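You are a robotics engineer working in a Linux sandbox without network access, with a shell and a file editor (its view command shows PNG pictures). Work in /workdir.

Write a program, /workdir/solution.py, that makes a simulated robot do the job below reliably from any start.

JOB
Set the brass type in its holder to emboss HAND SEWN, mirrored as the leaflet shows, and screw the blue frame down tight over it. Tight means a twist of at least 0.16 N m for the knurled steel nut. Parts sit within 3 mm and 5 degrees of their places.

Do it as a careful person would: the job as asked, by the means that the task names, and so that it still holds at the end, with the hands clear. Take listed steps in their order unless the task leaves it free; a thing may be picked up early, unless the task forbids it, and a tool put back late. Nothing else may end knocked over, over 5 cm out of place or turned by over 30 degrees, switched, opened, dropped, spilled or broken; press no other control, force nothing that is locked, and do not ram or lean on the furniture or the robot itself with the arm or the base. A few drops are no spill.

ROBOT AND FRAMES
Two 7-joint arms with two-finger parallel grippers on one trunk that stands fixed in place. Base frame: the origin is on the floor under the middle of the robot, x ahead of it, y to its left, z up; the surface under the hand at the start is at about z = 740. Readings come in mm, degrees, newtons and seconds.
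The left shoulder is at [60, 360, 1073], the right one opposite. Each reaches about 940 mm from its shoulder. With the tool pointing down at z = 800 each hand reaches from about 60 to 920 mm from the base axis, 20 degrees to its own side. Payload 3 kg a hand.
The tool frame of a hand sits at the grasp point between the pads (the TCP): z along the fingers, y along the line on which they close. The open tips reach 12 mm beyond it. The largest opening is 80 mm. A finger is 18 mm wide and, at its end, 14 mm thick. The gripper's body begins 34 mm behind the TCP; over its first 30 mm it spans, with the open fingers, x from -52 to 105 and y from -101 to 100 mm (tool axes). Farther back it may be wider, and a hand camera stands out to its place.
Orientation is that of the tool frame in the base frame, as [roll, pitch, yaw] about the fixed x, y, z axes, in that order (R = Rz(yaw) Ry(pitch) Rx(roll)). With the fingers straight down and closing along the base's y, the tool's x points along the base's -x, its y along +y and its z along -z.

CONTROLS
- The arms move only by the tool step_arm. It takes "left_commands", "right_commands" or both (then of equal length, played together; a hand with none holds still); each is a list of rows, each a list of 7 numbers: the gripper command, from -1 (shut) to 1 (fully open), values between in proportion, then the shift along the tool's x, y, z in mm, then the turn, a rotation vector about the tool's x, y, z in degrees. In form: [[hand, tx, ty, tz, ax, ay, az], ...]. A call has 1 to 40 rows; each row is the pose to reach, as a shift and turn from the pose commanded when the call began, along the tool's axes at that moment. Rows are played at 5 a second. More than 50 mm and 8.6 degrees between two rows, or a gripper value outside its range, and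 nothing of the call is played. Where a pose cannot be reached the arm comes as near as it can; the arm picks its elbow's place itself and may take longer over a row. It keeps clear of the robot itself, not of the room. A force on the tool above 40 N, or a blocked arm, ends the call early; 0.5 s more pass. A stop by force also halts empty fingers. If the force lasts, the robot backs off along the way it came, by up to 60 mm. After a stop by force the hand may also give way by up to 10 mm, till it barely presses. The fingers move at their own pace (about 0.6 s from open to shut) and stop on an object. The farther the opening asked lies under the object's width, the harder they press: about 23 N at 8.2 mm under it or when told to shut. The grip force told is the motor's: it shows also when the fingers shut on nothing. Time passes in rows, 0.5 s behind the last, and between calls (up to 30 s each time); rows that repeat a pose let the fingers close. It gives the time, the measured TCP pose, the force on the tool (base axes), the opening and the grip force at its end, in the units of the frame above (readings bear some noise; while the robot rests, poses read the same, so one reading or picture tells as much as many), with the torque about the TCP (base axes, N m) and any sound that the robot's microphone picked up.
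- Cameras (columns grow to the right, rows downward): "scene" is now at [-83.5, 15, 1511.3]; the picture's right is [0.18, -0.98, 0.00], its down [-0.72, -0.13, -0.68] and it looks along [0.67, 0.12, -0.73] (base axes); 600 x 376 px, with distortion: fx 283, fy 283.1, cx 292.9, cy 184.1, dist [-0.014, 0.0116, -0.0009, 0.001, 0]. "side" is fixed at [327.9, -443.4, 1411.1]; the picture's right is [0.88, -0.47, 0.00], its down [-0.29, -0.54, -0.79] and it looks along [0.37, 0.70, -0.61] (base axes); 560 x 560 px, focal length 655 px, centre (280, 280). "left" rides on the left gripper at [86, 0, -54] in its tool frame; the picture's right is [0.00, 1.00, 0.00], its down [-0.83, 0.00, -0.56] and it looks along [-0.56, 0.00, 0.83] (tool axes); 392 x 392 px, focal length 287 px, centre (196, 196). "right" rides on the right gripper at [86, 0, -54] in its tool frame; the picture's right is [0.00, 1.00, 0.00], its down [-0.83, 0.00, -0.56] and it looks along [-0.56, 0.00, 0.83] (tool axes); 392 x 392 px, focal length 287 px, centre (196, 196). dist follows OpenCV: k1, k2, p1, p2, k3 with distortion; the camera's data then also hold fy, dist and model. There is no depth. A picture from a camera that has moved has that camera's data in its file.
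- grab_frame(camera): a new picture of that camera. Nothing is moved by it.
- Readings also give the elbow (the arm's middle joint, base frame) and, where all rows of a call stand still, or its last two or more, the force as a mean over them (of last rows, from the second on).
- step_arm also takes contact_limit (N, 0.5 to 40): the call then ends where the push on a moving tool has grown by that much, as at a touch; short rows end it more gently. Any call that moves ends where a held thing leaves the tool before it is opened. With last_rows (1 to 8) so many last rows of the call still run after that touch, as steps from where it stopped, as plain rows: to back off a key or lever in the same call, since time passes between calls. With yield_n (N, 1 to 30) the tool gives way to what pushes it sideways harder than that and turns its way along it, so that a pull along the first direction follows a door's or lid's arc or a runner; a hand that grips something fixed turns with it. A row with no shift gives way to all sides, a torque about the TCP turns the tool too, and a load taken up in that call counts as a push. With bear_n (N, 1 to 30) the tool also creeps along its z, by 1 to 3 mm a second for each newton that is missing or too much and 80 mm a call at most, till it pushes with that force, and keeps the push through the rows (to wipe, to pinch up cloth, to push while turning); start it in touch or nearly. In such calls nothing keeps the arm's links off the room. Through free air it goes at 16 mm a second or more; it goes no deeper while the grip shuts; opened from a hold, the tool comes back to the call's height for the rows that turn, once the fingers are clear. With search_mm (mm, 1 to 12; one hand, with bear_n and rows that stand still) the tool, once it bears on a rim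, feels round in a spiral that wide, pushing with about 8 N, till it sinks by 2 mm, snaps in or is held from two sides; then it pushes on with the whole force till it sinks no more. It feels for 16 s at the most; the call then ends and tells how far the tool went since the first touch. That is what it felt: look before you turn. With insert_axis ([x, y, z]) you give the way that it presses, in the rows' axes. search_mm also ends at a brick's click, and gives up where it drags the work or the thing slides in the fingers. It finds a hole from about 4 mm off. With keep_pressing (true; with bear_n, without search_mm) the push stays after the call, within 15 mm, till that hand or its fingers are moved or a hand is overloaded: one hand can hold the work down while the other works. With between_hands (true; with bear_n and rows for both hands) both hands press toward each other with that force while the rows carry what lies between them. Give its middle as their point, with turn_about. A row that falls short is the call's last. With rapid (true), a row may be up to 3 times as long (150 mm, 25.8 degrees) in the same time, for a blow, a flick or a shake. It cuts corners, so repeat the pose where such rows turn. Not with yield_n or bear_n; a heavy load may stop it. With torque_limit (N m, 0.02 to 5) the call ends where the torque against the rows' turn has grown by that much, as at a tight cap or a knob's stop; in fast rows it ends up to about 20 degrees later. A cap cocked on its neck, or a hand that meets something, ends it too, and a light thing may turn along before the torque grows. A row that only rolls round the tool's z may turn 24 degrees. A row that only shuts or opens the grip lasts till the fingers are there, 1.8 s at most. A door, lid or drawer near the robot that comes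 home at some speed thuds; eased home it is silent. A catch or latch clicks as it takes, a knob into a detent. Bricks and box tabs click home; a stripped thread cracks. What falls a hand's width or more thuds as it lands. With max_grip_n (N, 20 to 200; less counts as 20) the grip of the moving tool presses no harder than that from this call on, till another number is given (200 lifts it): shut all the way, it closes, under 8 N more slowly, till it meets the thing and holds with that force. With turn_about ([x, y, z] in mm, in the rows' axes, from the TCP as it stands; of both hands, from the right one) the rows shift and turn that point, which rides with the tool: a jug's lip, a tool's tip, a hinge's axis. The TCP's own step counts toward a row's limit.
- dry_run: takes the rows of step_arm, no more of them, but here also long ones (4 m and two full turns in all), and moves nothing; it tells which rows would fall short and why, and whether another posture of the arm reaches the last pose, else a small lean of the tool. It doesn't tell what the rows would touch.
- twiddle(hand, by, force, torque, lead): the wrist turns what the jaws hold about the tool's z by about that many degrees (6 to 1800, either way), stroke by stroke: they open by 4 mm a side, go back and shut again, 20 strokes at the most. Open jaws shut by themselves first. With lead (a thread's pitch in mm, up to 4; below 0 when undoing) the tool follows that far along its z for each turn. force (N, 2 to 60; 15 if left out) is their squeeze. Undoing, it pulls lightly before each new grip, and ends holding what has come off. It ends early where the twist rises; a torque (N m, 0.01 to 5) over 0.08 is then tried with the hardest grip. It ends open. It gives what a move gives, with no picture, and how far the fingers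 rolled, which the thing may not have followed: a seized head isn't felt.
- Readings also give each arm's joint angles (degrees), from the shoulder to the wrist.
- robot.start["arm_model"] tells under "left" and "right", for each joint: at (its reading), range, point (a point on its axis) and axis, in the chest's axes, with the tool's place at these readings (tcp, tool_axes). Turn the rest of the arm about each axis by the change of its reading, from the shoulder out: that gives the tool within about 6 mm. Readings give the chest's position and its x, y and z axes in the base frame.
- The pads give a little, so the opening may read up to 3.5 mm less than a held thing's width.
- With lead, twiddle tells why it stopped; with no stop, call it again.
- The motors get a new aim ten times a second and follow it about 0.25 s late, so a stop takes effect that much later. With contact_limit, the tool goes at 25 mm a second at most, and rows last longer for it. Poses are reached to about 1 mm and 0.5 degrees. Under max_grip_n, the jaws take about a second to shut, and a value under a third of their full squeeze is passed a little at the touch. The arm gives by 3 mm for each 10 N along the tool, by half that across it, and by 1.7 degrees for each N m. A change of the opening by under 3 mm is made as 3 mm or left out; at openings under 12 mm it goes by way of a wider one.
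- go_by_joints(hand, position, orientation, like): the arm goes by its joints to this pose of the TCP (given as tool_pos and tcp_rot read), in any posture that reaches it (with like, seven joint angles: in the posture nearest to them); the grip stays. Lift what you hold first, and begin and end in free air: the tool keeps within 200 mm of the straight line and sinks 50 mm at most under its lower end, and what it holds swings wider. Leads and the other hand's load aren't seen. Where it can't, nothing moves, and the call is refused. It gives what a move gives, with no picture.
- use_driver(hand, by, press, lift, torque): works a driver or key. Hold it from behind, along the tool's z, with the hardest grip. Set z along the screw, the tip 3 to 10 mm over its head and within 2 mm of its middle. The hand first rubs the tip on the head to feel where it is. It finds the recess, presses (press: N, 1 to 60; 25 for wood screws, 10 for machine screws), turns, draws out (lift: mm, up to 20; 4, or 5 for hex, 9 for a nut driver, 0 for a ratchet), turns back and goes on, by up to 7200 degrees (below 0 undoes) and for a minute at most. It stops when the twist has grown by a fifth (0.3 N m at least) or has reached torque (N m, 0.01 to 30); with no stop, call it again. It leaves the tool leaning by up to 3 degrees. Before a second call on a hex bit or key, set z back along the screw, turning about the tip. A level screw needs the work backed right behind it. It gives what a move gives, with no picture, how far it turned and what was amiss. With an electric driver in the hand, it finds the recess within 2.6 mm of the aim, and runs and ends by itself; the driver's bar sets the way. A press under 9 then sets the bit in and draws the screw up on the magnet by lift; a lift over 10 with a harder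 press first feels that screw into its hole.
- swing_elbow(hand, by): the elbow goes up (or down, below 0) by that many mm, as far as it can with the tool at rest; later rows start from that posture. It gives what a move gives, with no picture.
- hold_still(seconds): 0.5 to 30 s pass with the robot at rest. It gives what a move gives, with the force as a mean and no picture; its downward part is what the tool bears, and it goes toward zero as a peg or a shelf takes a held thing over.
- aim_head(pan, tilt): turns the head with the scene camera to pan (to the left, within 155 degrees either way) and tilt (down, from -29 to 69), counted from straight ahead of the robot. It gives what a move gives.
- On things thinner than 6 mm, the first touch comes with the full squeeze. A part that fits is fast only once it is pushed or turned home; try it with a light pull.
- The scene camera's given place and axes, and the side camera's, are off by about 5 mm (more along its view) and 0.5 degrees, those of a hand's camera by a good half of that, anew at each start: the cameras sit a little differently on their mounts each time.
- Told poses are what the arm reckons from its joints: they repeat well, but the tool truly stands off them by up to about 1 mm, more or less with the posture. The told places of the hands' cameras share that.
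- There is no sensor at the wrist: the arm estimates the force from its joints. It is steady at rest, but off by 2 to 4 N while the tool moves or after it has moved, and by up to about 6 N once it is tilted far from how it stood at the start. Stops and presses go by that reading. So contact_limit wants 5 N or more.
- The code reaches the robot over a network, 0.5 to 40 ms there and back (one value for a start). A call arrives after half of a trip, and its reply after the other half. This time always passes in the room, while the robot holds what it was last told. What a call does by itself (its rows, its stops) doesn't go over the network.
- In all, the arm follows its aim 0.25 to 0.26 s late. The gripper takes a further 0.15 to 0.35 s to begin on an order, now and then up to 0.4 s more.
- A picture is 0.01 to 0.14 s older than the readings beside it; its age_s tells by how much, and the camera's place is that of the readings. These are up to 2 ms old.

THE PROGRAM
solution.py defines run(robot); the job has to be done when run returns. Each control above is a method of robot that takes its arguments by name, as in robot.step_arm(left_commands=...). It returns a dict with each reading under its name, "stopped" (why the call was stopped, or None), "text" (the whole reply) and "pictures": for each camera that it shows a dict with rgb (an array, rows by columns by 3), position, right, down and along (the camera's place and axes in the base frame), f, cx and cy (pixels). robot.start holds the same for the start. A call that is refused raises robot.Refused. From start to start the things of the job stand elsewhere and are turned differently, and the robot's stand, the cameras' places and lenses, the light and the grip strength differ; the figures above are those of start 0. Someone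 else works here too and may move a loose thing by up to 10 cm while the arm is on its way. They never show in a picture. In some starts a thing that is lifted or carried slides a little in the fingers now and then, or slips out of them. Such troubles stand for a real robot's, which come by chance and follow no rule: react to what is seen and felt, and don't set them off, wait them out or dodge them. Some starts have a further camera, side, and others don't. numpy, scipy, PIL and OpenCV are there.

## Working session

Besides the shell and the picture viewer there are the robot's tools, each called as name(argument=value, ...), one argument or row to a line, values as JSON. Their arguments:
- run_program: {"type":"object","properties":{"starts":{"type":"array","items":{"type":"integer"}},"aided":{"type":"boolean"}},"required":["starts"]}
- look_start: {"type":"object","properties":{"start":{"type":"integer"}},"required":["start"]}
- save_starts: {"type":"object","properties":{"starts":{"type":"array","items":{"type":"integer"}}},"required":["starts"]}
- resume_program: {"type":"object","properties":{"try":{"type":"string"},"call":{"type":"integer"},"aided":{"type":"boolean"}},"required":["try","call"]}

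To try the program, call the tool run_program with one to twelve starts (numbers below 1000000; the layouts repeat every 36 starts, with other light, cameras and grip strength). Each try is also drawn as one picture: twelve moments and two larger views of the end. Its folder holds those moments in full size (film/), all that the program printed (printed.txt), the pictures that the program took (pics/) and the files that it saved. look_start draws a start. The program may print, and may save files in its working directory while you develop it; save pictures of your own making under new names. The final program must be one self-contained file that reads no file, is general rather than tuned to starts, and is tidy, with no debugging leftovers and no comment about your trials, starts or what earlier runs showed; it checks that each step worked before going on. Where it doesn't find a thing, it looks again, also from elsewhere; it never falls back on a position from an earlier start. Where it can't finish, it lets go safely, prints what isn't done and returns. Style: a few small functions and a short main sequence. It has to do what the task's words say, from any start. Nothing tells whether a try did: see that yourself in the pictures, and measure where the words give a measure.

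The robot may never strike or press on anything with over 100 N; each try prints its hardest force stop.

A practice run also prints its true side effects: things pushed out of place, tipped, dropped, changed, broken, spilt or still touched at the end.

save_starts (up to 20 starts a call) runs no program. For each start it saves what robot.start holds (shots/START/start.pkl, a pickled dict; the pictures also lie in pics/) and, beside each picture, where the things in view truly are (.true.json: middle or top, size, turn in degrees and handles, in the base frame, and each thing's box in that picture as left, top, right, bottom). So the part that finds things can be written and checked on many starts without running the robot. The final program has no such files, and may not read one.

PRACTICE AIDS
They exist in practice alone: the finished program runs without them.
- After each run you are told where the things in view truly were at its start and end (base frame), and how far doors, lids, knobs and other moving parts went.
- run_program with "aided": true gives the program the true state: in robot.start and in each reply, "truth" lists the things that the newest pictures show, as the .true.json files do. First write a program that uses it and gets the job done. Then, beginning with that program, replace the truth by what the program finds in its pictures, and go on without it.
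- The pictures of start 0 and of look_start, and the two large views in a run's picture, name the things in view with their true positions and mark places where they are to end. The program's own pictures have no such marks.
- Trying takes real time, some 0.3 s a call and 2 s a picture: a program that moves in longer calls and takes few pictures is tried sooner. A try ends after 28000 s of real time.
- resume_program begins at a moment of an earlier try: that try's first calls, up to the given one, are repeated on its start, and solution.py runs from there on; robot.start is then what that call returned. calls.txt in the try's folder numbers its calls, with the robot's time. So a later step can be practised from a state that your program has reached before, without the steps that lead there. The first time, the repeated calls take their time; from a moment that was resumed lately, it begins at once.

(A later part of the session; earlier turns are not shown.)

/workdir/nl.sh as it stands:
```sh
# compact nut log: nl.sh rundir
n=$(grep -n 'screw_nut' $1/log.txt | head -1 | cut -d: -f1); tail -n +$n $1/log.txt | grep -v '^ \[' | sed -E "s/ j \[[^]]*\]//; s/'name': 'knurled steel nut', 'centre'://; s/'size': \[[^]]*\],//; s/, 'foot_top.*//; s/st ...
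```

```bash
cd /workdir
for r in 101 72 84 77; do echo == $r; grep 'twist ->' runs/019_start$r/log.txt | awk '{printf "%s ",$NF}'; echo; done; bash nl.sh runs/019_start101 130 | tail -32
```

```text
== 101
-0.03 0.06 -0.09 -0.04 -0.01 -0.03 -0.01 0.02 -0.02 0.01 0.29 -0.16 0.24 -0.03 0.05 0.06 0.14 0.21 0.12 0.02 -0.10 -0.01 0.01 0.08 0.26 0.29 -0.03 -0.03 0.13 0.02 -0.03 0.14 0.08 0.15 0.20 0.01 -0.01 0.14 0.00 0.03 0.06 0.15 0.16 0.04 0.02 0.11 0.20 
== 72
-0.10 0.00 -0.29 -0.12 -0.18 -0.17 -0.08 -0.11 -0.09 -0.04 0.09 0.22 0.12 0.10 0.00 0.05 -0.04 0.19 0.14 0.21 0.24 0.10 0.27 0.12 0.05 0.14 0.10 0.15 0.04 0.21 0.21 0.18 -0.16 0.05 0.10 0.17 0.21 -0.08 
== 84
0.00 0.02 0.02 -0.02 -0.02 -0.02 0.03 -0.04 0.00 -0.01 0.00 0.05 0.22 0.04 0.14 0.27 0.30 0.15 0.06 0.24 -0.02 0.02 -0.03 -0.02 -0.01 0.01 -0.03 -0.03 0.02 0.04 0.23 0.30 0.28 0.34 0.48 -0.10 0.12 0.15 0.36 0.23 
== 77
-0.07 -0.03 -0.12 -0.01 0.02 0.07 0.02 0.12 0.00 -0.07 0.14 -0.10 0.19 -0.02 0.01 0.06 0.15 0.20 0.02 0.05 0.02 0.31 -0.03 0.17 0.13 0.17 0.15 0.01 0.09 
 720.6 #490    . l 5  [763.3  11.7 780.7] F [-0.8 -0.3  0.7] Tz 0.2 w 20.7 19.4  
 721.7 #491    . l 2  [763.6  11.8 780.6] F [0.4 0.4 3.8] Tz 0.04 w 28.7 0.1  
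 721.7 #491   twist -> 0.16
 721.7 #491   twist left (763.19 11.86 781.20) -136.60 10 2
 722.6 #492    . l 2  [763.4  12.  780.6] F [-0.7 -0.3  1.4] Tz 0.1 w 28.7 0.0  
 723.9 #493    . l 2  [763.5  11.9 780.7] F [-0.8  0.1  1.9] Tz 0.08 w 21.2 19.8  
 725.4 #494    . l 5  [763.4  11.7 780.6] F [1.3 0.7 0.7] Tz 0.13 w 20.6 20.3  
 726.5 #495    . l 2  [763.4  11.7 780.6] F [0.9 1.2 0.9] Tz 0.09 w 28.6 0.0  
 726.5 #495   twist -> 0.04
 726.5 #495   twist left (763.19 11.86 781.20) -129.10 10 2
 727.5 #496    . l 2  [764.1  11.4 781. ] F [-0.1  0.   0.7] Tz 0.11 w 28.6 0.0  
 728.9 #497    . l 2  [763.6  11.8 780.7] F [-3.2  2.1  3.1] Tz 0.06 w 21.4 19.9  
 730.4 #498    . l 5  [763.2  11.3 780.5] F [-0.3 -0.1  0.5] Tz 0.05 w 21.1 19.6  
 732.0 #499    . l 2  [763.2  11.3 780.4] F [-0.6  0.5  0.5] Tz 0.03 w 29.1 0.2  
 732.0 #499   twist -> 0.02
 732.0 #499   twist left (763.19 11.86 781.20) -121.60 10 2
 732.9 #500    . l 2  [764.   11.1 780.3] F [-0.9  0.1  1.4] Tz 0.19 w 29.1 0.0  
 734.2 #501    . l 2  [763.7  11.6 780.5] F [-0.1 -1.9 -0.4] Tz 0.11 w 21.1 20.1  
 735.7 #502    . l 5  [763.9  11.8 780.6] F [ 0.2 -0.6  1. ] Tz 0.15 w 21.4 19.9  
 736.9 #503    . l 2  [763.9  11.8 780.6] F [-0.4 -0.2  0.4] Tz 0.04 w 29.4 0.1  
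 736.9 #503   twist -> 0.11
 736.9 #503   twist left (763.19 11.86 781.20) -114.10 10 2
 737.8 #504    . l 2  [763.7  11.4 780.5] F [0.2 0.2 0.8] Tz 0.0 w 29.4 0.1  
 739.1 #505    . l 2  [763.5  11.2 780.6] F [0.6 0.1 0.7] Tz -0.08 w 20.6 19.9  
 740.7 #506    . l 5  [763.4  11.1 780.5] F [-0.2  0.2  0.5] Tz 0.16 w 21.2 19.8  
 741.8 #507    . l 2  [763.4  11.1 780.5] F [ 0.1 -0.2  0.2] Tz -0.04 w 29.2 0.2  
 741.8 #507   twist -> 0.20
 741.8 #507  PRINT Stopped, as the nut does not get tight. Not done: the first nut, the second nut
 742.9 #508  . l 2  [763.4  11.1 780.5] F [ 0.2 -0.4  0.5] Tz -0.04 w 37.2 0.0  
 744.4 #509  . l 5  [764.1  11.3 825.4] F [-0.4 -1.1  1. ] Tz 0.14 w 37.2 0.0  
 749.0 #510  . l 20  [ 397.1  538.6 1039.6] F [ 1.1 -0.8  0.3] Tz 0.09 w 37.2 0.0  
 750.3 #511  . r 4  [ 400.4 -539.6 1039.3] F [-0.6  0.1 -1.1] Tz 0.13 w 80.1 0.0  
```

```bash
cd /workdir && ls && wc -l src/* && cat build.sh hooks.py && cat src/a_base.py src/d_arm.py
```

```text
ba.py
ba0.pkl
build.sh
collect.py
dv.py
ed.py
geo.py
glyphs_raw.pkl
hooks.py
lib0.py
m.png
mkres.py
mont.py
nl.sh
ov.py
ov.txt
pics
runs
shots
sm.py
solution.py
src
start0
t1.py
t2.py
t3.py
t4.py
t5.py
t6.py
v
x1.py
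  113 src/a_base.py
   68 src/b_view.py
  149 src/c_shapes.py
   90 src/d_arm.py
   53 src/e_find.py
  152 src/f_parts.py
  190 src/g_bench.py
  164 src/h_handle.py
  252 src/i_job.py
 1231 total
cd /workdir; cat src/a_base.py src/b_view.py src/c_shapes.py src/d_arm.py src/e_find.py src/f_parts.py src/g_bench.py src/h_handle.py src/i_job.py | sed 's/^# -------/\n&/' | cat -s > /dev/null
python3 - "$@" <<'P'
import sys,glob,re
s='\n'.join(open(f).read() for f in sorted(glob.glob('src/*.py')))
s=re.sub(r'\n{4,}','\n\n\n',s)
for f in sys.argv[1:]: s+=open(f).read()
open('solution.py','w').write(s); compile(s,'solution.py','exec')
P


# ======== development hooks
import pickle as _pk, time as _time, traceback as _tb, builtins as _bi
np.set_printoptions(precision=1, suppress=True, linewidth=200)
_LOG = open('log.txt', 'w'); _PICS = []; _S = dict(t=0, n=0, truth=[], depth=0)
def _log(*a): _bi.print('%6.1f #%d' % (_S['t'], _S['n']), ' ' * _S['depth'], *a, file=_LOG, flush=True)
def print(*a): _bi.print(*a); _log('PRINT', *a)
def _fmt(x):
    if isinstance(x, np.ndarray) and x.shape == (4, 4): return '<%s y%.1f t%.1f>' % (x[:3, 3] - [0, 0, TABLE * (x[2, 3] > 500)], heading(x[:, 0]), tilt(x))
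    if isinstance(x, Thing): return x.name + _fmt(x.pose)
    if isinstance(x, Grasp): return 'G(%s %s o%.0f)' % (x.arm.name, _fmt(x.tool), x.opening)
    if isinstance(x, (Arm,)): return x.name
    if isinstance(x, (Bench, View, Shape)) or callable(x): return ''
    if isinstance(x, (list, tuple)): return '(' + ' '.join(_fmt(y) for y in x[:4]) + ')'
    if isinstance(x, float): return '%.2f' % x
    if isinstance(x, np.ndarray) and x.ndim > 1: return ''
    return str(x)
class _Robot:
    def __init__(s, r): s._r = r; s.start = r.start; s.Refused = r.Refused
    def __getattr__(s, k):
        def f(**kw):
            try: r = getattr(s._r, k)(**kw)
            except s.Refused as e: _log('REFUSED', k, e); raise
            finally: _S['n'] += 1
            _S['t'] = r.get('time', _S['t']); _S['r'] = r if 'left_tool_pos' in r else _S.get('r')
            if k == 'grab_frame': _S['pic'] = r['pictures'][kw['camera']]; _S['truth'] = r.get('truth', [])
            if k == 'dry_run' and 'fall short' in r['text']: _log('dry:', r['text'].split('(')[-1][:110] if 0 else r['text'][r['text'].find('('):][:130].replace('\n', ' '))
            if k == 'step_arm':
                h = 'left' if 'left_commands' in kw else 'right'; o = {a: b for a, b in kw.items() if 'commands' not in a}
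                _log('.', h[0], len(kw[h + '_commands']), o or '', np.array(r[h + '_tool_pos']), 'F', np.array(r[h + '_contact_force']), 'Tz', r[h + '_torque'][2], 'w', r[h + '_gripper_width'], r[h + '_grasp_force'], 'j', np.round(r[h + '_joint angles']).astype(int), (r['stopped'] or '')[:130], r.get('sound', ''))
            return r
        return f
def _wrap(name, result=True):
    f = globals()[name]
    def g(*a, **k):
        _log(name, *[_fmt(x) for x in a]); _S['depth'] += 1
        try: r = f(*a, **k)
        finally: _S['depth'] -= 1
        if r is not None and result: _log(name, '->', _fmt(r))
        return r
    globals()[name] = g
for _n in 'survey inspect find_block find_nut search_near restage take set_down check_grip hover lower check_seat set_block set_frame screw_nut start_nut recover find_holder find_frame find_leaflet twist put_aside'.split(): _wrap(_n)
_fit = fit
def fit(shape, pose, views, spread, *a, **k):
    r = _fit(shape, pose, views, spread, *a, **k)
    if len(views) == 1 and _PICS:
        near = [t for t in _S['truth'] if np.linalg.norm(np.array(t['centre']) - apply(r[0], shape.middle)) < 12]
        _log('  fit', _fmt(r[0]), 'met %.2f' % r[1], 'moved', (inv(pose) @ r[0])[:3, 3], rotvec(inv(pose) @ r[0]), [(t['name'][:8], t['centre'], t['yaw'], t['tilt']) for t in near])
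        _PICS[-1]['fits'].append((shape.points, r[0]))
    return r
import zlib as _zl, base64 as _b64
_RESUME = None; _persist = persist; _STEP = [0]
def _shape_name(s):
    return next(k for k, v in {**BLOCKS, 'HOLDER': HOLDER, 'FRAME': FRAME, 'NUT': NUT, 'LEAFLET': LEAFLET}.items() if v is s)
def _pack(x):
    if isinstance(x, Thing): return dict(_thing=(x.name, _shape_name(x.shape), x.pose))
    if isinstance(x, (list, tuple)): return type(x)(_pack(y) for y in x)
    return x
def _unpack(x):
    if isinstance(x, dict): n, s, p = x['_thing']; return Thing(n, BLOCKS.get(s) or globals()[s], p)
    if isinstance(x, (list, tuple)): return type(x)(_unpack(y) for y in x)
    return x
def persist(bench, *a):
    k = _STEP[0]; _STEP[0] += 1
    if _RESUME:
        st = _pk.loads(_zl.decompress(_b64.b64decode(_RESUME)))
        if k < st['step']: return
        if k == st['step']:
            _S['n'] = st['n']; vars(bench).update({a: _unpack(b) for a, b in st['bench'].items()})
            for arm, d in zip(bench.arms, st['arms']): vars(arm).update(d)
    st = dict(step=k, n=_S['n'], bench={a: _pack(b) for a, b in vars(bench).items() if a not in ('left', 'right', 'arms')},
              arms=[{a: b for a, b in vars(arm).items() if a not in ('robot', 'load')} for arm in bench.arms])
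    open('state%d.z' % k, 'wb').write(_zl.compress(_pk.dumps(st)))
    return _persist(bench, *a)
_look = Arm.look
def _lk(self):
    v = _look(self); _PICS.append(dict(_S['pic'], tcp=self.pose, w=self.width, arm=self.name, lens=self.lens, truth=_S['truth'], fits=[], t=_S['t'], n=_S['n'])); _log('pic', len(_PICS) - 1, *[(t['centre'], t['yaw'], t['tilt']) for t in _S['truth'] if 'nut' in t['name'] and np.linalg.norm(np.array(t['centre']) - self.pose[:3, 3]) < 20]); return v
Arm.look = _lk
_run = run
def run(robot):
    t0 = _time.process_time()
    try: _run(_Robot(robot))
    except Exception: _log(_tb.format_exc()); _bi.print(_tb.format_exc()[-700:])
    _bi.print('t', _S['t'], 'calls', _S['n'], 'pics', len(_PICS), 'cpu', round(_time.process_time() - t0))
    for p in _PICS: p['rgb'] = cv2.imencode('.png', p['rgb'])[1]
    _pk.dump(_PICS, open('pics.pkl', 'wb'))
"""Sets brass type to emboss HAND SEWN and screws the blue frame down over it.

Lengths are in mm, angles in degrees, and poses are 4 x 4 matrices in the robot's base frame.
The left hand assembles; the right hand fetches what the left one cannot reach.
"""
from collections import Counter
from contextlib import suppress
from dataclasses import dataclass
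from itertools import islice, product

import cv2
import numpy as np
from scipy.spatial import ConvexHull
from scipy.spatial.transform import Rotation

# The blocks from left to right, with the holder's handle pointing away: the text mirrored, between two diamonds.
ROW = ("diamond", "N", "W", "E", "S", "blank", "D", "N", "A", "H", "diamond")
SYMMETRIC = ("diamond", "blank", "H", "N")
PITCH = 1.0                             # of the studs' thread
STROKE = 190.0                          # by which the wrist turns a nut at a time
TIGHT = 0.16                            # N m
TABLE = 740.0
TRAY = 8.0                              # height of the trays over the table
TRAVEL = TABLE + 96                     # height of the TCP at which a load clears everything on the table


class Trouble(Exception):
    """A step did not work, and may be tried again."""


class Lost(Trouble):
    """A thing is not where it should be."""

    def __init__(self, thing, message):
        super().__init__(message)
        self.thing = thing


class Missing(Exception):
    """The job cannot go on."""


# ---------------------------------------------------------------- poses

def shift(x=0.0, y=0.0, z=0.0):
    pose = np.eye(4)
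    pose[:3, 3] = x, y, z
    return pose


def turn(x=0.0, y=0.0, z=0.0):
    """The rotation by the rotation vector (x, y, z)."""
    pose = np.eye(4)
    pose[:3, :3] = cv2.Rodrigues(np.radians([x, y, z], dtype=float))[0]
    return pose


def at(position, pose):
    """The orientation of pose, at another position."""
    pose = pose.copy()
    pose[:3, 3] = position
    return pose


def inv(pose):
    return np.linalg.inv(pose)


def apply(pose, points):
    return np.asarray(points, float) @ pose[:3, :3].T + pose[:3, 3]


def rotvec(pose):
    return Rotation.from_matrix(pose[:3, :3]).as_rotvec(degrees=True)


def unit(vectors):
    return vectors / (np.linalg.norm(vectors, axis=-1, keepdims=True) + 1e-12)


def gap(a, b):
    """The distance between the positions of two poses."""
    return np.linalg.norm(a[:3, 3] - b[:3, 3])


def heading(vector):
    return np.degrees(np.arctan2(vector[1], vector[0]))


def wrap(angle):
    return (angle + 180) % 360 - 180


def tilt(pose):
    """The angle between the z axis of a pose and straight up."""
    return np.degrees(np.arccos(np.clip(pose[2, 2], -1, 1)))


def grid(*axes):
    return np.stack(np.meshgrid(*axes, indexing="ij"), -1).reshape(-1, len(axes)).astype(float)


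def ranked(scored):
    """Tuples that begin with a score, the highest first."""
    return sorted(scored, key=lambda item: -item[0])


def best_of(scored):
    return ranked(scored)[0]


DOWN = turn(y=180)                      # fingers down, camera toward the robot


# ---------------------------------------------------------------- arms

SHUT = 0.0


class Arm:
    """One arm with its gripper and its camera."""

    def __init__(self, robot, name):
        self.robot, self.name = robot, name
        self.side = 1 if name == "left" else -1
        self.shoulder = np.add(robot.start["chest position"], robot.start["arm_model"][name]["point"][0])
        self.rest = shift(400, self.side * 540, TABLE + 300) @ DOWN
        self.lens = np.eye(4)           # from the camera's told place to its true one
        self.balance = None             # undoes the camera's colour cast
        self.load = None                # the thing in the fingers
        self.grip = None                # the pose of the tool in that thing's frame
        self.read(robot.start)
        self.aim, self.opening = self.pose, 80.0

    def read(self, reply):
        self.pose = shift(*reply[self.name + "_tool_pos"])
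        self.pose[:3, :3] = Rotation.from_euler("xyz", reply[self.name + "_tcp_rot"], degrees=True).as_matrix()
        self.width = reply[self.name + "_gripper_width"]
        self.torque = np.array(reply[self.name + "_torque"])

    def easy_yaw(self, point):
        """The tool's heading in the middle of the wrist's range."""
        return heading(point - self.shoulder) - self.side * 45

    def yaw(self, pose):
        """The tool's heading, counted so that it runs through the wrist's range without a jump."""
        easy, level = self.easy_yaw(pose[:3, 3]), pose @ DOWN
        return easy + wrap(heading([level[0, 0] + level[1, 1], level[1, 0] - level[0, 1]]) - easy)

    def reaches(self, pose):
        """A quick guess whether the arm can take a pose."""
        flange = apply(pose, [0, 0, -207]) - self.shoulder
        wrist = flange - 88 * unit(flange - pose[:3, 2] * (flange @ pose[:3, 2]))
        return 205 < np.linalg.norm(wrist) < 705 and abs(self.yaw(pose) - self.easy_yaw(pose[:3, 3])) < 152

    def path(self, start, goal, step=45.0):
        """Poses from start to goal, one for each row."""
        yaws = np.array([self.yaw(start), self.yaw(goal)])
        leans = np.array([rotvec(turn(z=-yaw) @ pose @ DOWN) for yaw, pose in zip(yaws, (start, goal))])
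        angle = abs(yaws[1] - yaws[0]) + np.linalg.norm(leans[1] - leans[0])
        count = int(max(gap(start, goal) / step, angle / 8)) + 1
        mixes = [np.array([1 - k / count, k / count]) for k in range(1, count + 1)]
        return [at(mix @ [start[:3, 3], goal[:3, 3]], turn(z=mix @ yaws) @ turn(*mix @ leans) @ DOWN) for mix in mixes]

    def rows(self, poses):
        """The command that follows the poses, with turns that count on past half a circle."""
        rows, turned = [], np.zeros(3)
        for move in (inv(self.aim) @ pose for pose in poses):
            short = rotvec(move)
            turned = min(short, short - 360 * unit(short), key=lambda option: np.linalg.norm(option - turned))
            rows.append([min(self.opening, 80) / 40 - 1, *move[:3, 3], *turned])
        return {self.name + "_commands": np.array(rows).tolist()}

    def can_follow(self, poses):
        try:
            return "fall short" not in self.robot.dry_run(**self.rows(poses[::-(2 + len(poses) // 40)][::-1]))["text"]
        except self.robot.Refused:
            return False

    def play(self, poses, **options):
        """Follows the poses. Returns why the arm stopped, if it did."""
        for first in range(0, len(poses), 21):
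            part = poses[first:first + 21]
            reply = self.robot.step_arm(**self.rows(part), **options)
            self.read(reply)
            self.aim = part[-1]
            if reply["stopped"] or "bear_n" in options or gap(self.pose, self.aim) > 12:
                self.aim = self.pose
            if self.load and self.width < 6:
                raise Trouble(f"the {self.load.name} slipped out of the fingers")
            if reply["stopped"]:
                return reply["stopped"]
        return None

    def move(self, goal, step=45.0, **options):
        return self.play(self.path(self.aim, goal, step) + [goal] * 2, **options)

    def set_fingers(self, opening):
        self.opening = opening
        self.play([self.aim] * 2)

    def look(self):
        return View(self.robot.grab_frame(camera=self.name)["pictures"][self.name], self)
```

```bash
cd /workdir && cat src/g_bench.py src/h_handle.py
```

```text
# ---------------------------------------------------------------- the bench

def filled(corners, spacing):
    """Points all over the faces of a box."""
    low, high = corners.min(0), corners.max(0)
    points = grid(*[np.linspace(a, b, int((b - a) / spacing) + 2) for a, b in zip(low, high)])
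    return points[((points == low) | (points == high)).any(1)]


HAND = np.concatenate([filled(box(52, 204, -60, -36), 10), filled(box(66, 204, -105, -60), 14),
                       filled(box(24, 50, -100, -47, x=-42), 10), filled(box(100, 140, -150, -105, y=-20), 20),
                       filled(box(100, 100, -290, -150), 30),
                       apply(shift(86, 0, -54) @ turn(y=-34), filled(box(26, 30, -22, 0), 8))])
FINGERS = np.r_[filled(box(20, 15, -9, 12, y=7.5), 4), filled(box(22, 20, -36, -20, y=17), 7)]


def clearance(heights, tool, opening):
    """How far the hand stays above a map of heights."""
    fingers = FINGERS + [0, opening / 2, 0]
    points = apply(tool, np.r_[HAND, fingers, fingers * [1, -1, 1]]) - MAP[0, 0]
    cells = np.clip(np.int32(points[:, :2].round()), 0, np.array(heights.shape) - 1)
    return np.min(points[:, 2] - heights[tuple(cells.T)])


def raised(heights, bodies):
    """A map of heights, in cells of 1 mm, with these convex bodies standing on it."""
    tops = np.zeros_like(heights)
    for body in sorted((body - MAP[0, 0] for body in bodies), key=lambda body: body[:, 2].max()):
        paint(tops, body[:, 1::-1], body[:, 2].max())
    return np.maximum(heights, tops)


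class Bench:
    """The two arms, and what is known of the things before them."""

    def __init__(self, robot):
        self.left, self.right = self.arms = [Arm(robot, "left"), Arm(robot, "right")]
        self.holder = self.frame = self.leaflet = None
        self.loose = []                 # blocks and nuts that lie about
        self.fitted = []                # parts on the holder, each with its pose in the holder's frame
        self.spots = []                 # places that are still to be looked at
        self.needed = list(ROW) + ["nut", "nut"]
        self.bare = None                # the map of bare table top
        self.ground = np.zeros(np.int32(np.array(MAP.shape[:2]) * CELL), np.float32)

    def map_ground(self, views):
        """Notes the bare table top, and the heights of what stays on it: trays, the frame's rest and the leaflet."""
        self.bare = np.uint8(chart(views, "table", TRAY / 2) > 0.5)
        trays = cv2.morphologyEx(np.uint8(chart(views, "table", TRAY) < 0.5), cv2.MORPH_OPEN, np.ones((28, 28)))
        x, y, _ = np.moveaxis(apply(inv(self.leaflet.pose), MAP), 2, 0)
        leaflet = np.clip((y + 6) * 2.75, 0, 270) * (abs(x) < 218)
        ground = cv2.resize(np.float32(np.maximum(trays * TRAY, leaflet)), self.ground.shape[::-1], interpolation=cv2.INTER_NEAREST)
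        self.ground = raised(ground, [apply(self.frame.pose, body) for body in FRAME_REST])

    def things(self):
        fitted = [Thing(part.name, part.shape, self.holder.pose @ place) for part, place in self.fitted]
        return [self.holder] + [self.frame] * (self.frame is not None) + self.loose + fitted

    def heights(self, without):
        bodies = [apply(t.pose, body) for t in self.things() if t is not without for body in t.shape.bodies]
        return raised(self.ground, bodies + [circle(20, 40 if kind == "block" else 19) + spot for kind, spot in self.spots])

    def route(self, arm, start, goal):
        """Poses that lead up from start, across well clear of the leaflet, and down to goal."""
        height = max(TRAVEL, min(start[2, 3], goal[2, 3]))
        ends = [at([*pose[:2, 3], max(height, pose[2, 3])], pose) for pose in (start, goal)]
        for back in (0, 50, 100, 150):
            stops = [start, ends[0], shift(x=-back) @ ends[0], shift(x=-back) @ ends[1], ends[1], goal]
            if gap(at([*start[:2, 3], goal[2, 3]], start), goal) < 8 and np.linalg.norm(rotvec(inv(start) @ goal)) < 8:
                stops = [start, goal]
            poses = [pose for a, b in zip(stops, stops[1:]) if not np.allclose(a, b, atol=0.01) for pose in arm.path(a, b)]
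            if all(clearance(self.ground, pose, arm.opening) > 0 for pose in poses if pose[2, 3] >= TRAVEL):
                break
        return poses + [goal]

    def make_way(self, arm):
        other = self.right if arm is self.left else self.left
        if gap(other.pose, other.rest) > 30:
            self.travel(other, other.rest)

    def can_visit(self, arm, goals):
        if not all(map(arm.reaches, goals)):
            return False
        self.make_way(arm)
        return arm.can_follow([pose for a, b in zip([arm.aim] + goals, goals) for pose in self.route(arm, a, b)])

    def travel(self, arm, goal):
        """Brings an arm to a pose in free air, with the other one out of its way."""
        if goal is not arm.rest:
            self.make_way(arm)
        stopped = arm.play(self.route(arm, arm.aim, goal) + [goal] * 2)
        arm.aim = arm.pose
        if stopped or gap(arm.pose, goal) > 12:
            raise Trouble(f"the {arm.name} arm did not get where it should: {stopped}")

    def views(self, arm, poses):
        views = []
        for pose in poses:
            arm.opening = SHUT if arm.load else 80.0
            self.travel(arm, pose)
            views.append(arm.look())
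        return views


# ---------------------------------------------------------------- looking

def overview(bench, aside=0, yaw=0):
    """Pictures of the whole work place, from high up."""
    views = []
    for arm, near, far in ((bench.right, 60, -180), (bench.left, 540, 300)):
        corners = ((600, near), (400, near), (400, far), (600, far))
        views += bench.views(arm, [shift(x, y + aside, TABLE + 260) @ turn(z=yaw * arm.side) @ DOWN for x, y in corners])
    return views


def survey(bench):
    """Finds the holder, the frame and the leaflet, sets the cameras right by them, and notes where parts may lie."""
    views = overview(bench)
    try:
        bench.holder, bench.frame, bench.leaflet = find_holder(views), find_frame(views), find_leaflet(views)
    except Trouble:
        views = overview(bench, 60, -25)
        bench.holder, bench.frame, bench.leaflet = find_holder(views), find_frame(views), find_leaflet(views)
    over = bench.frame.middle + [0, 0, 95]
    around = bench.views(bench.left, [shift(*over) @ turn(z=bench.left.easy_yaw(over) + yaw) @ DOWN for yaw in (110, 0, -110)])
    calibrate(bench.arms, [bench.holder, bench.frame], views + around)
    bench.map_ground(views)
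    note_spots(bench, views)


def note_spots(bench, views, near=None):
    """Lists the places that show a part of which nothing is known yet: all on this work place, or those near a point."""
    def is_new(spot):
        x, y, _ = apply(inv(bench.leaflet.pose), spot)
        known = [t.middle for t in bench.things() if t.shape not in (HOLDER, FRAME)] + [place for _, place in bench.spots]
        return not (y > -3 and abs(x) < 320) and all(np.linalg.norm((spot - place)[:2]) > 15 for place in known)

    spots = [(kind, spot) for kind, spot in find_spots(views) if is_new(spot)]
    if near is None:
        spots = ranked((spot[1], kind, spot) for kind, spot in spots if abs(spot[1] - bench.holder.middle[1]) < 485)
    else:
        spots = ranked((-np.linalg.norm((spot - near)[:2]), kind, spot) for kind, spot in spots)
        spots = [found for found in spots if found[0] > -220]
    bench.spots = [(kind, spot) for _, kind, spot in spots] + bench.spots


def look_at(bench, point, distance=1.0):
    """Two pictures of a point from different sides, by whichever hand gets there best."""
    arms = sorted(bench.arms, key=lambda arm: gap(arm.pose, shift(*point)))
    for pitch, yaw, arm in product((0, 15, 30), (0, -35, 35, -70, 70), arms):
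        frame = shift(*point[:2], TABLE + 16) @ turn(z=heading(point - arm.shoulder) + yaw) @ turn(y=-pitch)
        poses = [frame @ shift(*np.multiply(eye, distance) + [86, 0, -54]) @ DOWN for eye in ((-50, -25, 134), (-120, 25, 134))]
        if all(clearance(bench.ground, pose, 80) > 12 for pose in poses) and bench.can_visit(arm, poses):
            return bench.views(arm, poses)
    raise Trouble("a place is out of reach for the cameras")


def inspect(bench, kind, spot):
    """Takes a close look at a spot, and notes the part that lies there."""
    part = (find_nut if kind == "nut" else find_block)(spot, look_at(bench, spot))
    if part and all(np.linalg.norm(part.middle - thing.middle) > 10 for thing in bench.things()):
        bench.loose.append(part)


def search_near(bench, point):
    note_spots(bench, look_at(bench, point, 2.2), point)


def lacking(bench, kind):
    """Whether more nuts, or more blocks, are needed than are known."""
    known = Counter(part.name for part in bench.loose)
    missing = Counter(bench.needed) - known
    nuts = missing.pop("nut", 0)
    return nuts > 0 if kind == "nut" else sum(missing.values()) > known[UNREAD]


def find_parts(bench, name):
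    """The loose parts of this name; for a sign that shows nowhere, the unread blocks, the nearest in width first."""
    for aside, yaw in ((60, -25), (-60, -50), (None, None)):
        while wanted := [k for k, (kind, _) in enumerate(bench.spots) if lacking(bench, kind)]:
            inspect(bench, *bench.spots.pop(wanted[0]))
        parts = [(-gap(part.pose, bench.holder.pose), part) for part in bench.loose if part.name == name]
        if not parts and name != "nut":
            parts = [(-abs(np.ptp(p.shape.corners[:, 0]) - SIGNS[name][0]), p) for p in bench.loose if p.name == UNREAD]
        if parts:
            return [part for _, part in ranked(parts)]
        if aside:
            note_spots(bench, overview(bench, aside, yaw))
    raise Missing(f"no {name} was found")

# ---------------------------------------------------------------- taking things up and setting them down

ATTITUDES = [turn(), turn(y=90), turn(y=-90), turn(x=100), turn(x=-100)]     # upright, and lying on each side
HELD = (1, 0.3, 0.1, 0.4, 0.5, 0.3)     # the spread of a held thing's pose, in the tool's axes
SLID = (4, 0.3, 2, 0.4, 6, 0.3)         # the same, if it has slid between the fingers


@dataclass
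class Grasp:
    arm: Arm
    tool: np.ndarray
    opening: float
    grip: np.ndarray                    # the tool's pose in the thing's frame, once the fingers have squared it


def workable(tool, roll=0.6):
    """Whether the hand points down enough, with its camera not too low."""
    return abs(tool[2, 1]) < roll and -0.66 < tool[2, 0] < 0.88 and tool[2, 2] < -0.45


def grasp_at(arm, heights, pose, grip, opening, slack, skew=0):
    """The grasp with this grip, lifted by up to slack to clear what is about; None if there is none."""
    tool = at((pose @ grip)[:3, 3], turn(z=skew) @ pose @ grip)
    if not arm.reaches(tool):
        return None
    lift = max(0, 1.2 - min(clearance(heights, tool @ shift(z=back), opening) for back in (0, -16)))
    return Grasp(arm, shift(z=lift) @ tool, opening, inv(pose) @ shift(z=lift) @ pose @ grip) if lift <= slack else None


def ways_to_move(bench, part, pose, heights):
    """Grasps on a part that lies at pose, each with the attitude in which it can be set down; the best first."""
    nut = part.name == "nut"
    width, _, height = np.ptp(part.shape.corners, axis=0)
    top, ways = apply(pose, part.shape.corners)[:, 2].max(), []
    for spin, lean in product(range(0, 360, 30 if nut else 90), range(-180, 180, 5)):
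        grip = shift(z=min(26, height - 2)) @ turn(z=spin) @ turn(y=lean) @ DOWN
        tool, span = pose @ grip, width if spin % 180 else 21
        for attitude, skew, play in product(ATTITUDES[:1 if nut else 5], (0,) if nut else (0, -15, 15, -30, 30), (10, 6)):
            if workable(tool) and workable(attitude @ grip, 0.1):
                cost = tilt(attitude) + tilt(tool @ DOWN) / 2 + 6 * abs(skew) - 3 * play + 10 * (spin % 180 > 0 and not nut)
                ways.append((-cost, grip, span + play + 0.45 * abs(skew), skew, attitude))
    for (_, grip, opening, skew, attitude), arm in product(ranked(ways), bench.arms):
        tip = apply(pose @ grip, [[9, 0, 12], [-9, 0, 12]])[:, 2].min()
        grasp = grasp_at(arm, heights, pose, grip, opening, min(10, top - 7 - tip), skew)
        if grasp:
            yield grasp, attitude


def free_places(bench, heights):
    """Points on the bare table with room around them, before both arms; the best first."""
    bare = bench.bare * (cv2.resize(heights, MAP.shape[1::-1], interpolation=cv2.INTER_AREA) == 0)
    room = np.minimum(cv2.distanceTransform(np.uint8(bare), cv2.DIST_L2, 5) * CELL, 110)
    worth = np.where(room > 45, room - np.linalg.norm(MAP[..., :2] - [450, 60], axis=2) / 3, -999)
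    return peaks(np.float32(worth[:, :]), -60, 50)[:6]


def resting_places(bench, part, attitude, heights):
    """Poses in which to leave a part in this attitude, so that the left hand can go on with it."""
    low = apply(attitude, part.shape.corners)[:, 2].min() - part.shape.corners[:, 2].min()
    for place in free_places(bench, heights):
        upright = tilt(attitude) < 1
        best = heading(bench.holder.pose[:, 0]) if upright else bench.left.easy_yaw(place) - 70 - heading(attitude[:, 2])
        for yaw in sorted(range(-150, 181, 30), key=abs)[:12 if upright else 5]:
            pose = shift(*place - [0, 0, low]) @ turn(z=best + yaw) @ at(-apply(attitude, part.shape.middle) * [1, 1, 0], attitude)
            if upright or any(tilt(then) < 1 for _, then in islice(ways_to_move(bench, part, pose, heights), 1)):
                yield pose


def take(bench, thing, grasp):
    """Takes a thing up, after a last look at where it is."""
    arm, approach = grasp.arm, inv(thing.pose) @ grasp.tool
    arm.opening = grasp.opening
    bench.travel(arm, shift(z=50) @ grasp.tool)
    pose, met = fit(thing.shape, thing.pose, [arm.look()], FLAT, reaches=(7, 5, 4, 3, 2))
    if met < 0.4 or gap(pose, thing.pose) > 6:
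        raise Lost(thing, f"the {thing.name} is no longer where it was")
    thing.pose = pose
    tool = pose @ approach
    if arm.play(arm.path(arm.aim, tool @ shift(z=-16), 12) + arm.path(tool @ shift(z=-16), tool, 6) + [tool] * 2, contact_limit=12):
        raise Lost(thing, f"the fingers met something on their way to the {thing.name}")
    arm.set_fingers(SHUT)
    if not 8 < arm.width < grasp.opening - 2:
        raise Lost(thing, f"the fingers did not shut on the {thing.name}")
    x, _, z, _ = inv(tool) @ arm.pose[:, 3]
    arm.load, arm.grip = thing, grasp.grip @ shift(x, 0, z)
    bench.loose = [part for part in bench.loose if part is not thing]


def check_grip(arm, view):
    """Measures how the load sits in the fingers now. Returns the share of its edges that are met."""
    def fitted(spread, x=0, z=0, lean=0):
        start = view.tool @ shift(x, 0, z) @ turn(y=lean) @ inv(arm.grip)
        return fit(arm.load.shape, start, [view], spread, view.tool, (8, 6, 4, 3, 2))

    pose, met = fitted(HELD)
    starts = [(0, 0, 0)] if met > 0.55 else grid([-3, 0, 3], [0, 4, 8], [-20, 0, 20])
    met, pose = best_of([(met + 0.08, pose)] + [fitted(SLID, *start)[::-1] for start in starts])
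    arm.grip = inv(pose) @ view.tool
    return met


def let_go(bench, arm, opening):
    arm.load = None
    arm.set_fingers(opening)
    bench.travel(arm, shift(z=45) @ arm.aim)


def set_down(bench, arm, pose):
    """Sets the load on the table at pose, and looks how it came to rest."""
    part = arm.load
    bench.travel(arm, shift(z=12) @ pose @ arm.grip)
    arm.move(shift(z=-3) @ pose @ arm.grip, 1.5, contact_limit=7)
    let_go(bench, arm, arm.width + 12)
    inspect(bench, "nut" if part.name == "nut" else "block", apply(pose, part.shape.middle) * [1, 1, 0] + [0, 0, TABLE])


def find_place(bench, grasp, poses, heights, visits):
    """The first of the poses at which the arm can leave what it holds, after these visits."""
    for pose in poses:
        tool = pose @ grasp.grip
        if clearance(heights, tool, grasp.opening) > 1.5 and bench.can_visit(grasp.arm, visits + [tool]):
            return pose
    return None


def put_aside(bench, arm):
    """Stands the load on a free place of the table."""
    heights = bench.heights(arm.load)
    grasp = Grasp(arm, arm.pose, arm.width + 12, arm.grip)
    pose = find_place(bench, grasp, resting_places(bench, arm.load, turn(), heights), heights, [])
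    if pose is None:
        raise Missing(f"there is no room for the {arm.load.name}")
    set_down(bench, arm, pose)


def restage(bench, part):
    """Moves a part to where the left hand can take it better, standing it up if that can be done."""
    heights, places = bench.heights(part), {}
    for grasp, attitude in islice(ways_to_move(bench, part, part.pose, heights), 150):
        if id(attitude) not in places:
            places[id(attitude)] = list(islice(resting_places(bench, part, attitude, heights), 24 if tilt(attitude) < 1 else 6))
        if not bench.can_visit(grasp.arm, [grasp.tool]):
            continue
        pose = find_place(bench, grasp, places[id(attitude)], heights, [grasp.tool])
        if pose is not None:
            take(bench, part, grasp)
            return set_down(bench, grasp.arm, pose)
    raise Missing(f"the {part.name} cannot be grasped where it lies")


def fetch(bench, name, choices):
    """Gets a part into the left hand. choices(part) lists the grips that will do, each with the pose it is to go to."""
    for _ in range(6):
        parts = find_parts(bench, name)
        for part in (part for part in parts if part.name == name):
            heights = bench.heights(part)
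            for play, (grip, goal) in product((10, 6), choices(part)):
                grasp = workable(part.pose @ grip) and grasp_at(bench.left, heights, part.pose, grip, 21 + play, 2)
                if grasp and clearance(bench.ground, goal @ grip, 30) > 0 and bench.can_visit(bench.left, [grasp.tool, goal @ grip]):
                    take(bench, part, grasp)
                    return goal
        restage(bench, parts[0])
    raise Trouble(f"the {name} did not come to hand")
```

```bash
cd /workdir && cat src/i_job.py
```

```text
# ---------------------------------------------------------------- the job

def sight_holder(bench, view):
    """Measures where the holder stands in a picture."""
    others = [(t.shape, t.pose) for t in bench.things()[1:]] + [(view.arm.load.shape, view.tool @ inv(view.arm.grip))]
    fits = [fit(HOLDER, bench.holder.pose, [view], (2, 2, 0.01, 0.01, 0.01, yaw), None, (6, 4, 3, 2), others) for yaw in (0.01, 1)]
    pose, met = fits[0] if fits[0][1] > fits[1][1] - 0.06 else fits[1]
    if met < 0.3:
        raise Lost(bench.holder, "the holder is no longer where it was")
    bench.holder.pose = pose


def sight_stud(bench, view, side):
    """Measures where a stud stands out of the frame, and moves the holder's place to suit."""
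    foot = apply(bench.holder.pose, [side * STUD, 0, DECK + 5])
    start = shift(*foot) @ turn(z=heading(view.camera[:3, 3] - foot))
    met, pose = best_of(fit(STUD_END, start @ shift(x, y), [view], (3, 3, 0.01, 0.01, 0.01, 0.01), reaches=(4, 3, 2))[::-1]
                        for x, y in grid([-2, 0, 2], [-2, 0, 2]))
    if met < 0.5:
        raise Lost(bench.holder, "the holder is no longer where it was")
    bench.holder.pose = pose @ inv(start) @ bench.holder.pose


def hover(bench, place, above):
    """Brings the load near a place on the holder, and measures how it is held. Returns the picture."""
    arm = bench.left
    bench.travel(arm, bench.holder.pose @ shift(*above) @ place @ arm.grip)
    view = arm.look()
    if check_grip(arm, view) < 0.3:
        raise Trouble(f"the {arm.load.name} sits badly in the fingers")
    return view


def offset(bench, place):
    """Where the load is from a place on the holder, along the holder's axes."""
    arm = bench.left
    return (inv(bench.holder.pose) @ arm.pose @ inv(arm.grip) - place)[:3, 3]


def lower(bench, place, start, tries, step, force=9):
    """Lowers the load from start above a place on the holder till it sits, with these sideways tries."""
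    arm = bench.left
    for x, y in tries:
        goal = bench.holder.pose @ shift(x, y) @ place @ arm.grip
        arm.move(shift(z=start) @ goal)
        arm.move(shift(z=-1) @ goal, step, contact_limit=force)
        if offset(bench, place)[2] < 1.6:
            return
        arm.move(shift(z=start - offset(bench, place)[2]) @ arm.aim)
    raise Trouble(f"the {arm.load.name} does not go down")


def check_seat(bench, thing, place):
    """Looks whether a thing sits in its place on the holder, and notes it there."""
    view = bench.left.look()
    goal, others = bench.holder.pose @ place, [(t.shape, t.pose) for t in bench.things()]
    thing.pose, met = fit(thing.shape, goal, [view], (2, 1, 2, 2, 2, 2), blocked=others)
    if met < 0.3 or gap(thing.pose, goal) > 2.8 or tilt(thing.pose) > 5:
        raise Lost(thing, f"the {thing.name} does not sit in its place")
    bench.fitted.append((thing, place))


def set_block(bench, index):
    """Sets a block in the channel, close against the one before it."""
    arm, sign = bench.left, ROW[index]
    width = SIGNS[sign][0]
    slot = shift(sum(SIGNS[s][0] for s in ROW[:index]) + (width - CHANNEL) / 2, 0, FLOOR)
    aside = np.clip(10.5 - width / 2, 0, 3.5) if index else 0

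    def choices(_):
        places = [slot @ turn(z=spin) for spin in ((0, 180) if sign in SYMMETRIC else (0,))]
        tools = [slot @ shift(aside, 0, 25) @ turn(z=spin) @ DOWN for spin in (0, 180)]
        tools.sort(key=lambda tool: abs(arm.yaw(bench.holder.pose @ tool) - arm.easy_yaw(bench.holder.middle)))
        return [(inv(place) @ tool, bench.holder.pose @ place) for tool in tools for place in places]

    goal = fetch(bench, sign, choices)
    place = inv(bench.holder.pose) @ goal
    sight_holder(bench, hover(bench, place, (0, 0, 45)))
    last = index == len(ROW) - 1
    room = 0.6 if last else 3
    lower(bench, place, 36, [(room + x, y) for x, y in ((0, 0), (1, 0), (0, 1), (0, -1), (-1, 0))], 5)
    if not last:
        arm.move(bench.holder.pose @ shift(-1.2, 0, 0.2) @ place @ arm.grip, 1.2)
        arm.move(bench.holder.pose @ place @ arm.grip)
    block = arm.load
    let_go(bench, arm, 30)
    check_seat(bench, block, place)
    bench.needed.remove(sign)


def set_frame(bench):
    """Lays the frame over the type and onto the studs."""
    arm, frame = bench.left, bench.frame
    heights = bench.heights(frame)
    place = shift(z=DECK) @ turn(z=0 if frame.pose[:3, 0] @ bench.holder.pose[:3, 0] > 0 else 180)
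    grips = [turn(z=spin) @ shift(-14, 0, 12.4) @ DOWN for spin in (0, 180)]
    grips.sort(key=lambda grip: abs(arm.yaw(frame.pose @ grip) - arm.easy_yaw(frame.middle)))
    grasps = [grasp_at(arm, heights, frame.pose, grip, opening, 1.5) for opening in (56, 50) for grip in grips]
    grasps = [grasp for grasp in grasps if grasp and bench.can_visit(arm, [grasp.tool, bench.holder.pose @ place @ grasp.grip])]
    if not grasps:
        raise Missing("the frame cannot be grasped where it lies")
    take(bench, frame, grasps[0])
    bench.frame = None
    sight_holder(bench, hover(bench, place, (0, 60 * np.sign(apply(inv(bench.holder.pose), frame.middle)[1]), 50)))
    arm.move(bench.holder.pose @ shift(z=45) @ place @ arm.grip)
    lower(bench, place, 26, [(0, 0), (0, 1), (0, -1), (1, 0), (-1, 0), (1, 1), (-1, -1), (1, -1), (-1, 1)], 3)
    let_go(bench, arm, 54)
    check_seat(bench, frame, place)


def start_nut(bench, place):
    """Feels for the tip of a stud with the held nut, till that sinks onto the thread."""
    arm = bench.left
    sight_stud(bench, hover(bench, place, (0, 0, 24)), np.sign(place[0, 3]))
    tries = np.r_[grid([0, -1.3, 1.3], [0], [0]), grid([-0.7, 0.7], [-1.2, 1.2], [0]), grid([-2.6, 2.6], [0], [0])]
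    if tilt(arm.grip @ DOWN) < 6:
        lower(bench, place, 6.5, (tries @ (place @ arm.grip)[:3, :3].T)[:, :2], 1, 6)
        check_grip(arm, arm.look())
    if tilt(arm.grip @ DOWN) > 6:
        raise Trouble("the nut sits aslant in the fingers")


def rolled(start, axis, angle, step, sink=0.0):
    """Poses that turn the tool clockwise about the upright through the point axis, as it sinks."""
    count = int(abs(angle) / step + 0.99)
    shares = np.arange(1, count + 1) / max(count, 1)
    return [shift(*axis) @ shift(z=-sink * k) @ turn(z=-angle * k) @ inv(shift(*axis)) @ start for k in shares]


def twist(arm, point, yaw, angle, step):
    """Grips the nut afresh with the hand at a point and heading, turns it and lets go.

    Returns the twist at the end of the turn: what the wrist's reading falls by as the fingers open.
    """
    start = shift(*point) @ turn(z=arm.yaw(arm.aim)) @ DOWN
    arm.play(arm.path(arm.aim, start) + rolled(start, point, arm.yaw(start) - yaw, 22))
    arm.set_fingers(SHUT)
    if arm.width < 17:
        raise Trouble("the nut came off its stud")
    arm.play(rolled(arm.aim, point, angle, step, PITCH * angle / 360))
    held = arm.torque[2]
    arm.set_fingers(29)
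    return held - arm.torque[2]


def run_down(bench, place):
    """Screws the started nut down, till several short twists have each met the twist asked for."""
    arm = bench.left
    x, y, top = (bench.holder.pose @ place)[:3, 3]
    seat, wound = TABLE + DECK + 5, arm.yaw(arm.aim)
    arm.play(rolled(arm.aim, (arm.pose @ inv(arm.grip))[:3, 3], 160, 8), bear_n=4)
    arm.load = None
    arm.set_fingers(29)
    for height in np.arange(top - 0.5, seat - 0.3, -PITCH * STROKE / 360):
        twist(arm, [x, y, height + 13.6], wound, STROKE, 19)
    for _ in range(4):
        twist(arm, [x, y, seat + 13.4], wound, STROKE, 19)
        twists = [twist(arm, [x, y, seat + 13.2], wound - STROKE + 7.5 * k, 10, 2) for k in range(8)]
        if sum(value > TIGHT for value in twists) >= 3:
            return
    raise Missing("the nut does not get tight")


def screw_nut(bench, side):
    """Starts a nut on one of the studs, runs it down onto the frame and tightens it."""
    arm = bench.left
    stud = apply(bench.holder.pose, [side * STUD, 0, STUD_TOP - 3])
    wound = arm.easy_yaw(stud) + STROKE / 2

    def choices(nut):
        grips = [(spin, shift(z=13.6) @ turn(z=spin) @ DOWN) for spin in range(0, 360, 15)]
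        grips.sort(key=lambda g: abs(arm.yaw(nut.pose @ g[1]) - arm.easy_yaw(nut.middle)) + 400 * abs((nut.pose @ g[1])[2, 1]))
        return [(grip, shift(*stud) @ turn(z=wound - spin)) for spin, grip in grips]

    place = inv(bench.holder.pose) @ fetch(bench, "nut", choices)
    nut = arm.load
    start_nut(bench, place)
    run_down(bench, place)
    let_go(bench, arm, 32)
    check_seat(bench, nut, shift(side * STUD, 0, DECK + 5))
    bench.needed.remove("nut")


def empty_hands(bench):
    """Sets down what the hands hold and lifts them clear. Returns the things that have dropped, each with where."""
    dropped = []
    for arm in bench.arms:
        if arm.load and arm.width < 6:
            dropped.append((arm.load, arm.pose[:3, 3]))
        elif arm.load:
            put_aside(bench, arm)
        if gap(arm.pose, arm.rest) > 30:
            let_go(bench, arm, max(arm.opening, arm.width + 8))
    return dropped


def recover(bench, trouble):
    """Empties the hands, and looks for what has gone astray."""
    astray = [(trouble.thing, trouble.thing.middle)] if isinstance(trouble, Lost) else []
    for thing, point in empty_hands(bench) + astray:
        bench.loose = [part for part in bench.loose if part is not thing]
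        if thing.name == "holder":
            find_holder_again(bench)
        elif thing.name == "frame":
            bench.frame = find_frame(look_at(bench, point, 2.4))
        else:
            search_near(bench, point)


def find_holder_again(bench):
    """Finds the holder near its old place; with the frame on it, by that frame."""
    views = look_at(bench, bench.holder.middle, 2.4)
    if not any(part.name == "frame" for part, _ in bench.fitted):
        bench.holder.pose = find_holder(views).pose
        return
    pose = find_frame(views, DECK).pose @ shift(z=-DECK)
    bench.holder.pose = pose @ turn(z=0 if pose[:3, 0] @ bench.holder.pose[:3, 0] > 0 else 180)


def persist(bench, step, *arguments):
    """Does a step, and after a mishap sets things right and does it again."""
    mishap = None
    for _ in range(6):
        try:
            if mishap:
                recover(bench, mishap)
            return step(bench, *arguments)
        except Trouble as trouble:
            print("Trying again:", trouble)
            mishap = trouble
    raise Missing("it went wrong time and again")


def run(robot):
    bench = Bench(robot)
    steps = [("the survey of the bench", survey)]
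    steps += [(f"block {k + 1} ({sign})", set_block, k) for k, sign in enumerate(ROW)]
    steps += [("the frame", set_frame), ("the first nut", screw_nut, -1), ("the second nut", screw_nut, 1)]
    try:
        while steps:
            persist(bench, *steps[0][1:])
            steps.pop(0)
    except (Trouble, Missing, robot.Refused) as trouble:
        print(f"Stopped, as {trouble}. Not done:", ", ".join(step[0] for step in steps))
        with suppress(Trouble, Missing, robot.Refused):
            empty_hands(bench)
    for arm in bench.arms:
        with suppress(Trouble, robot.Refused):
            bench.travel(arm, arm.rest)
```

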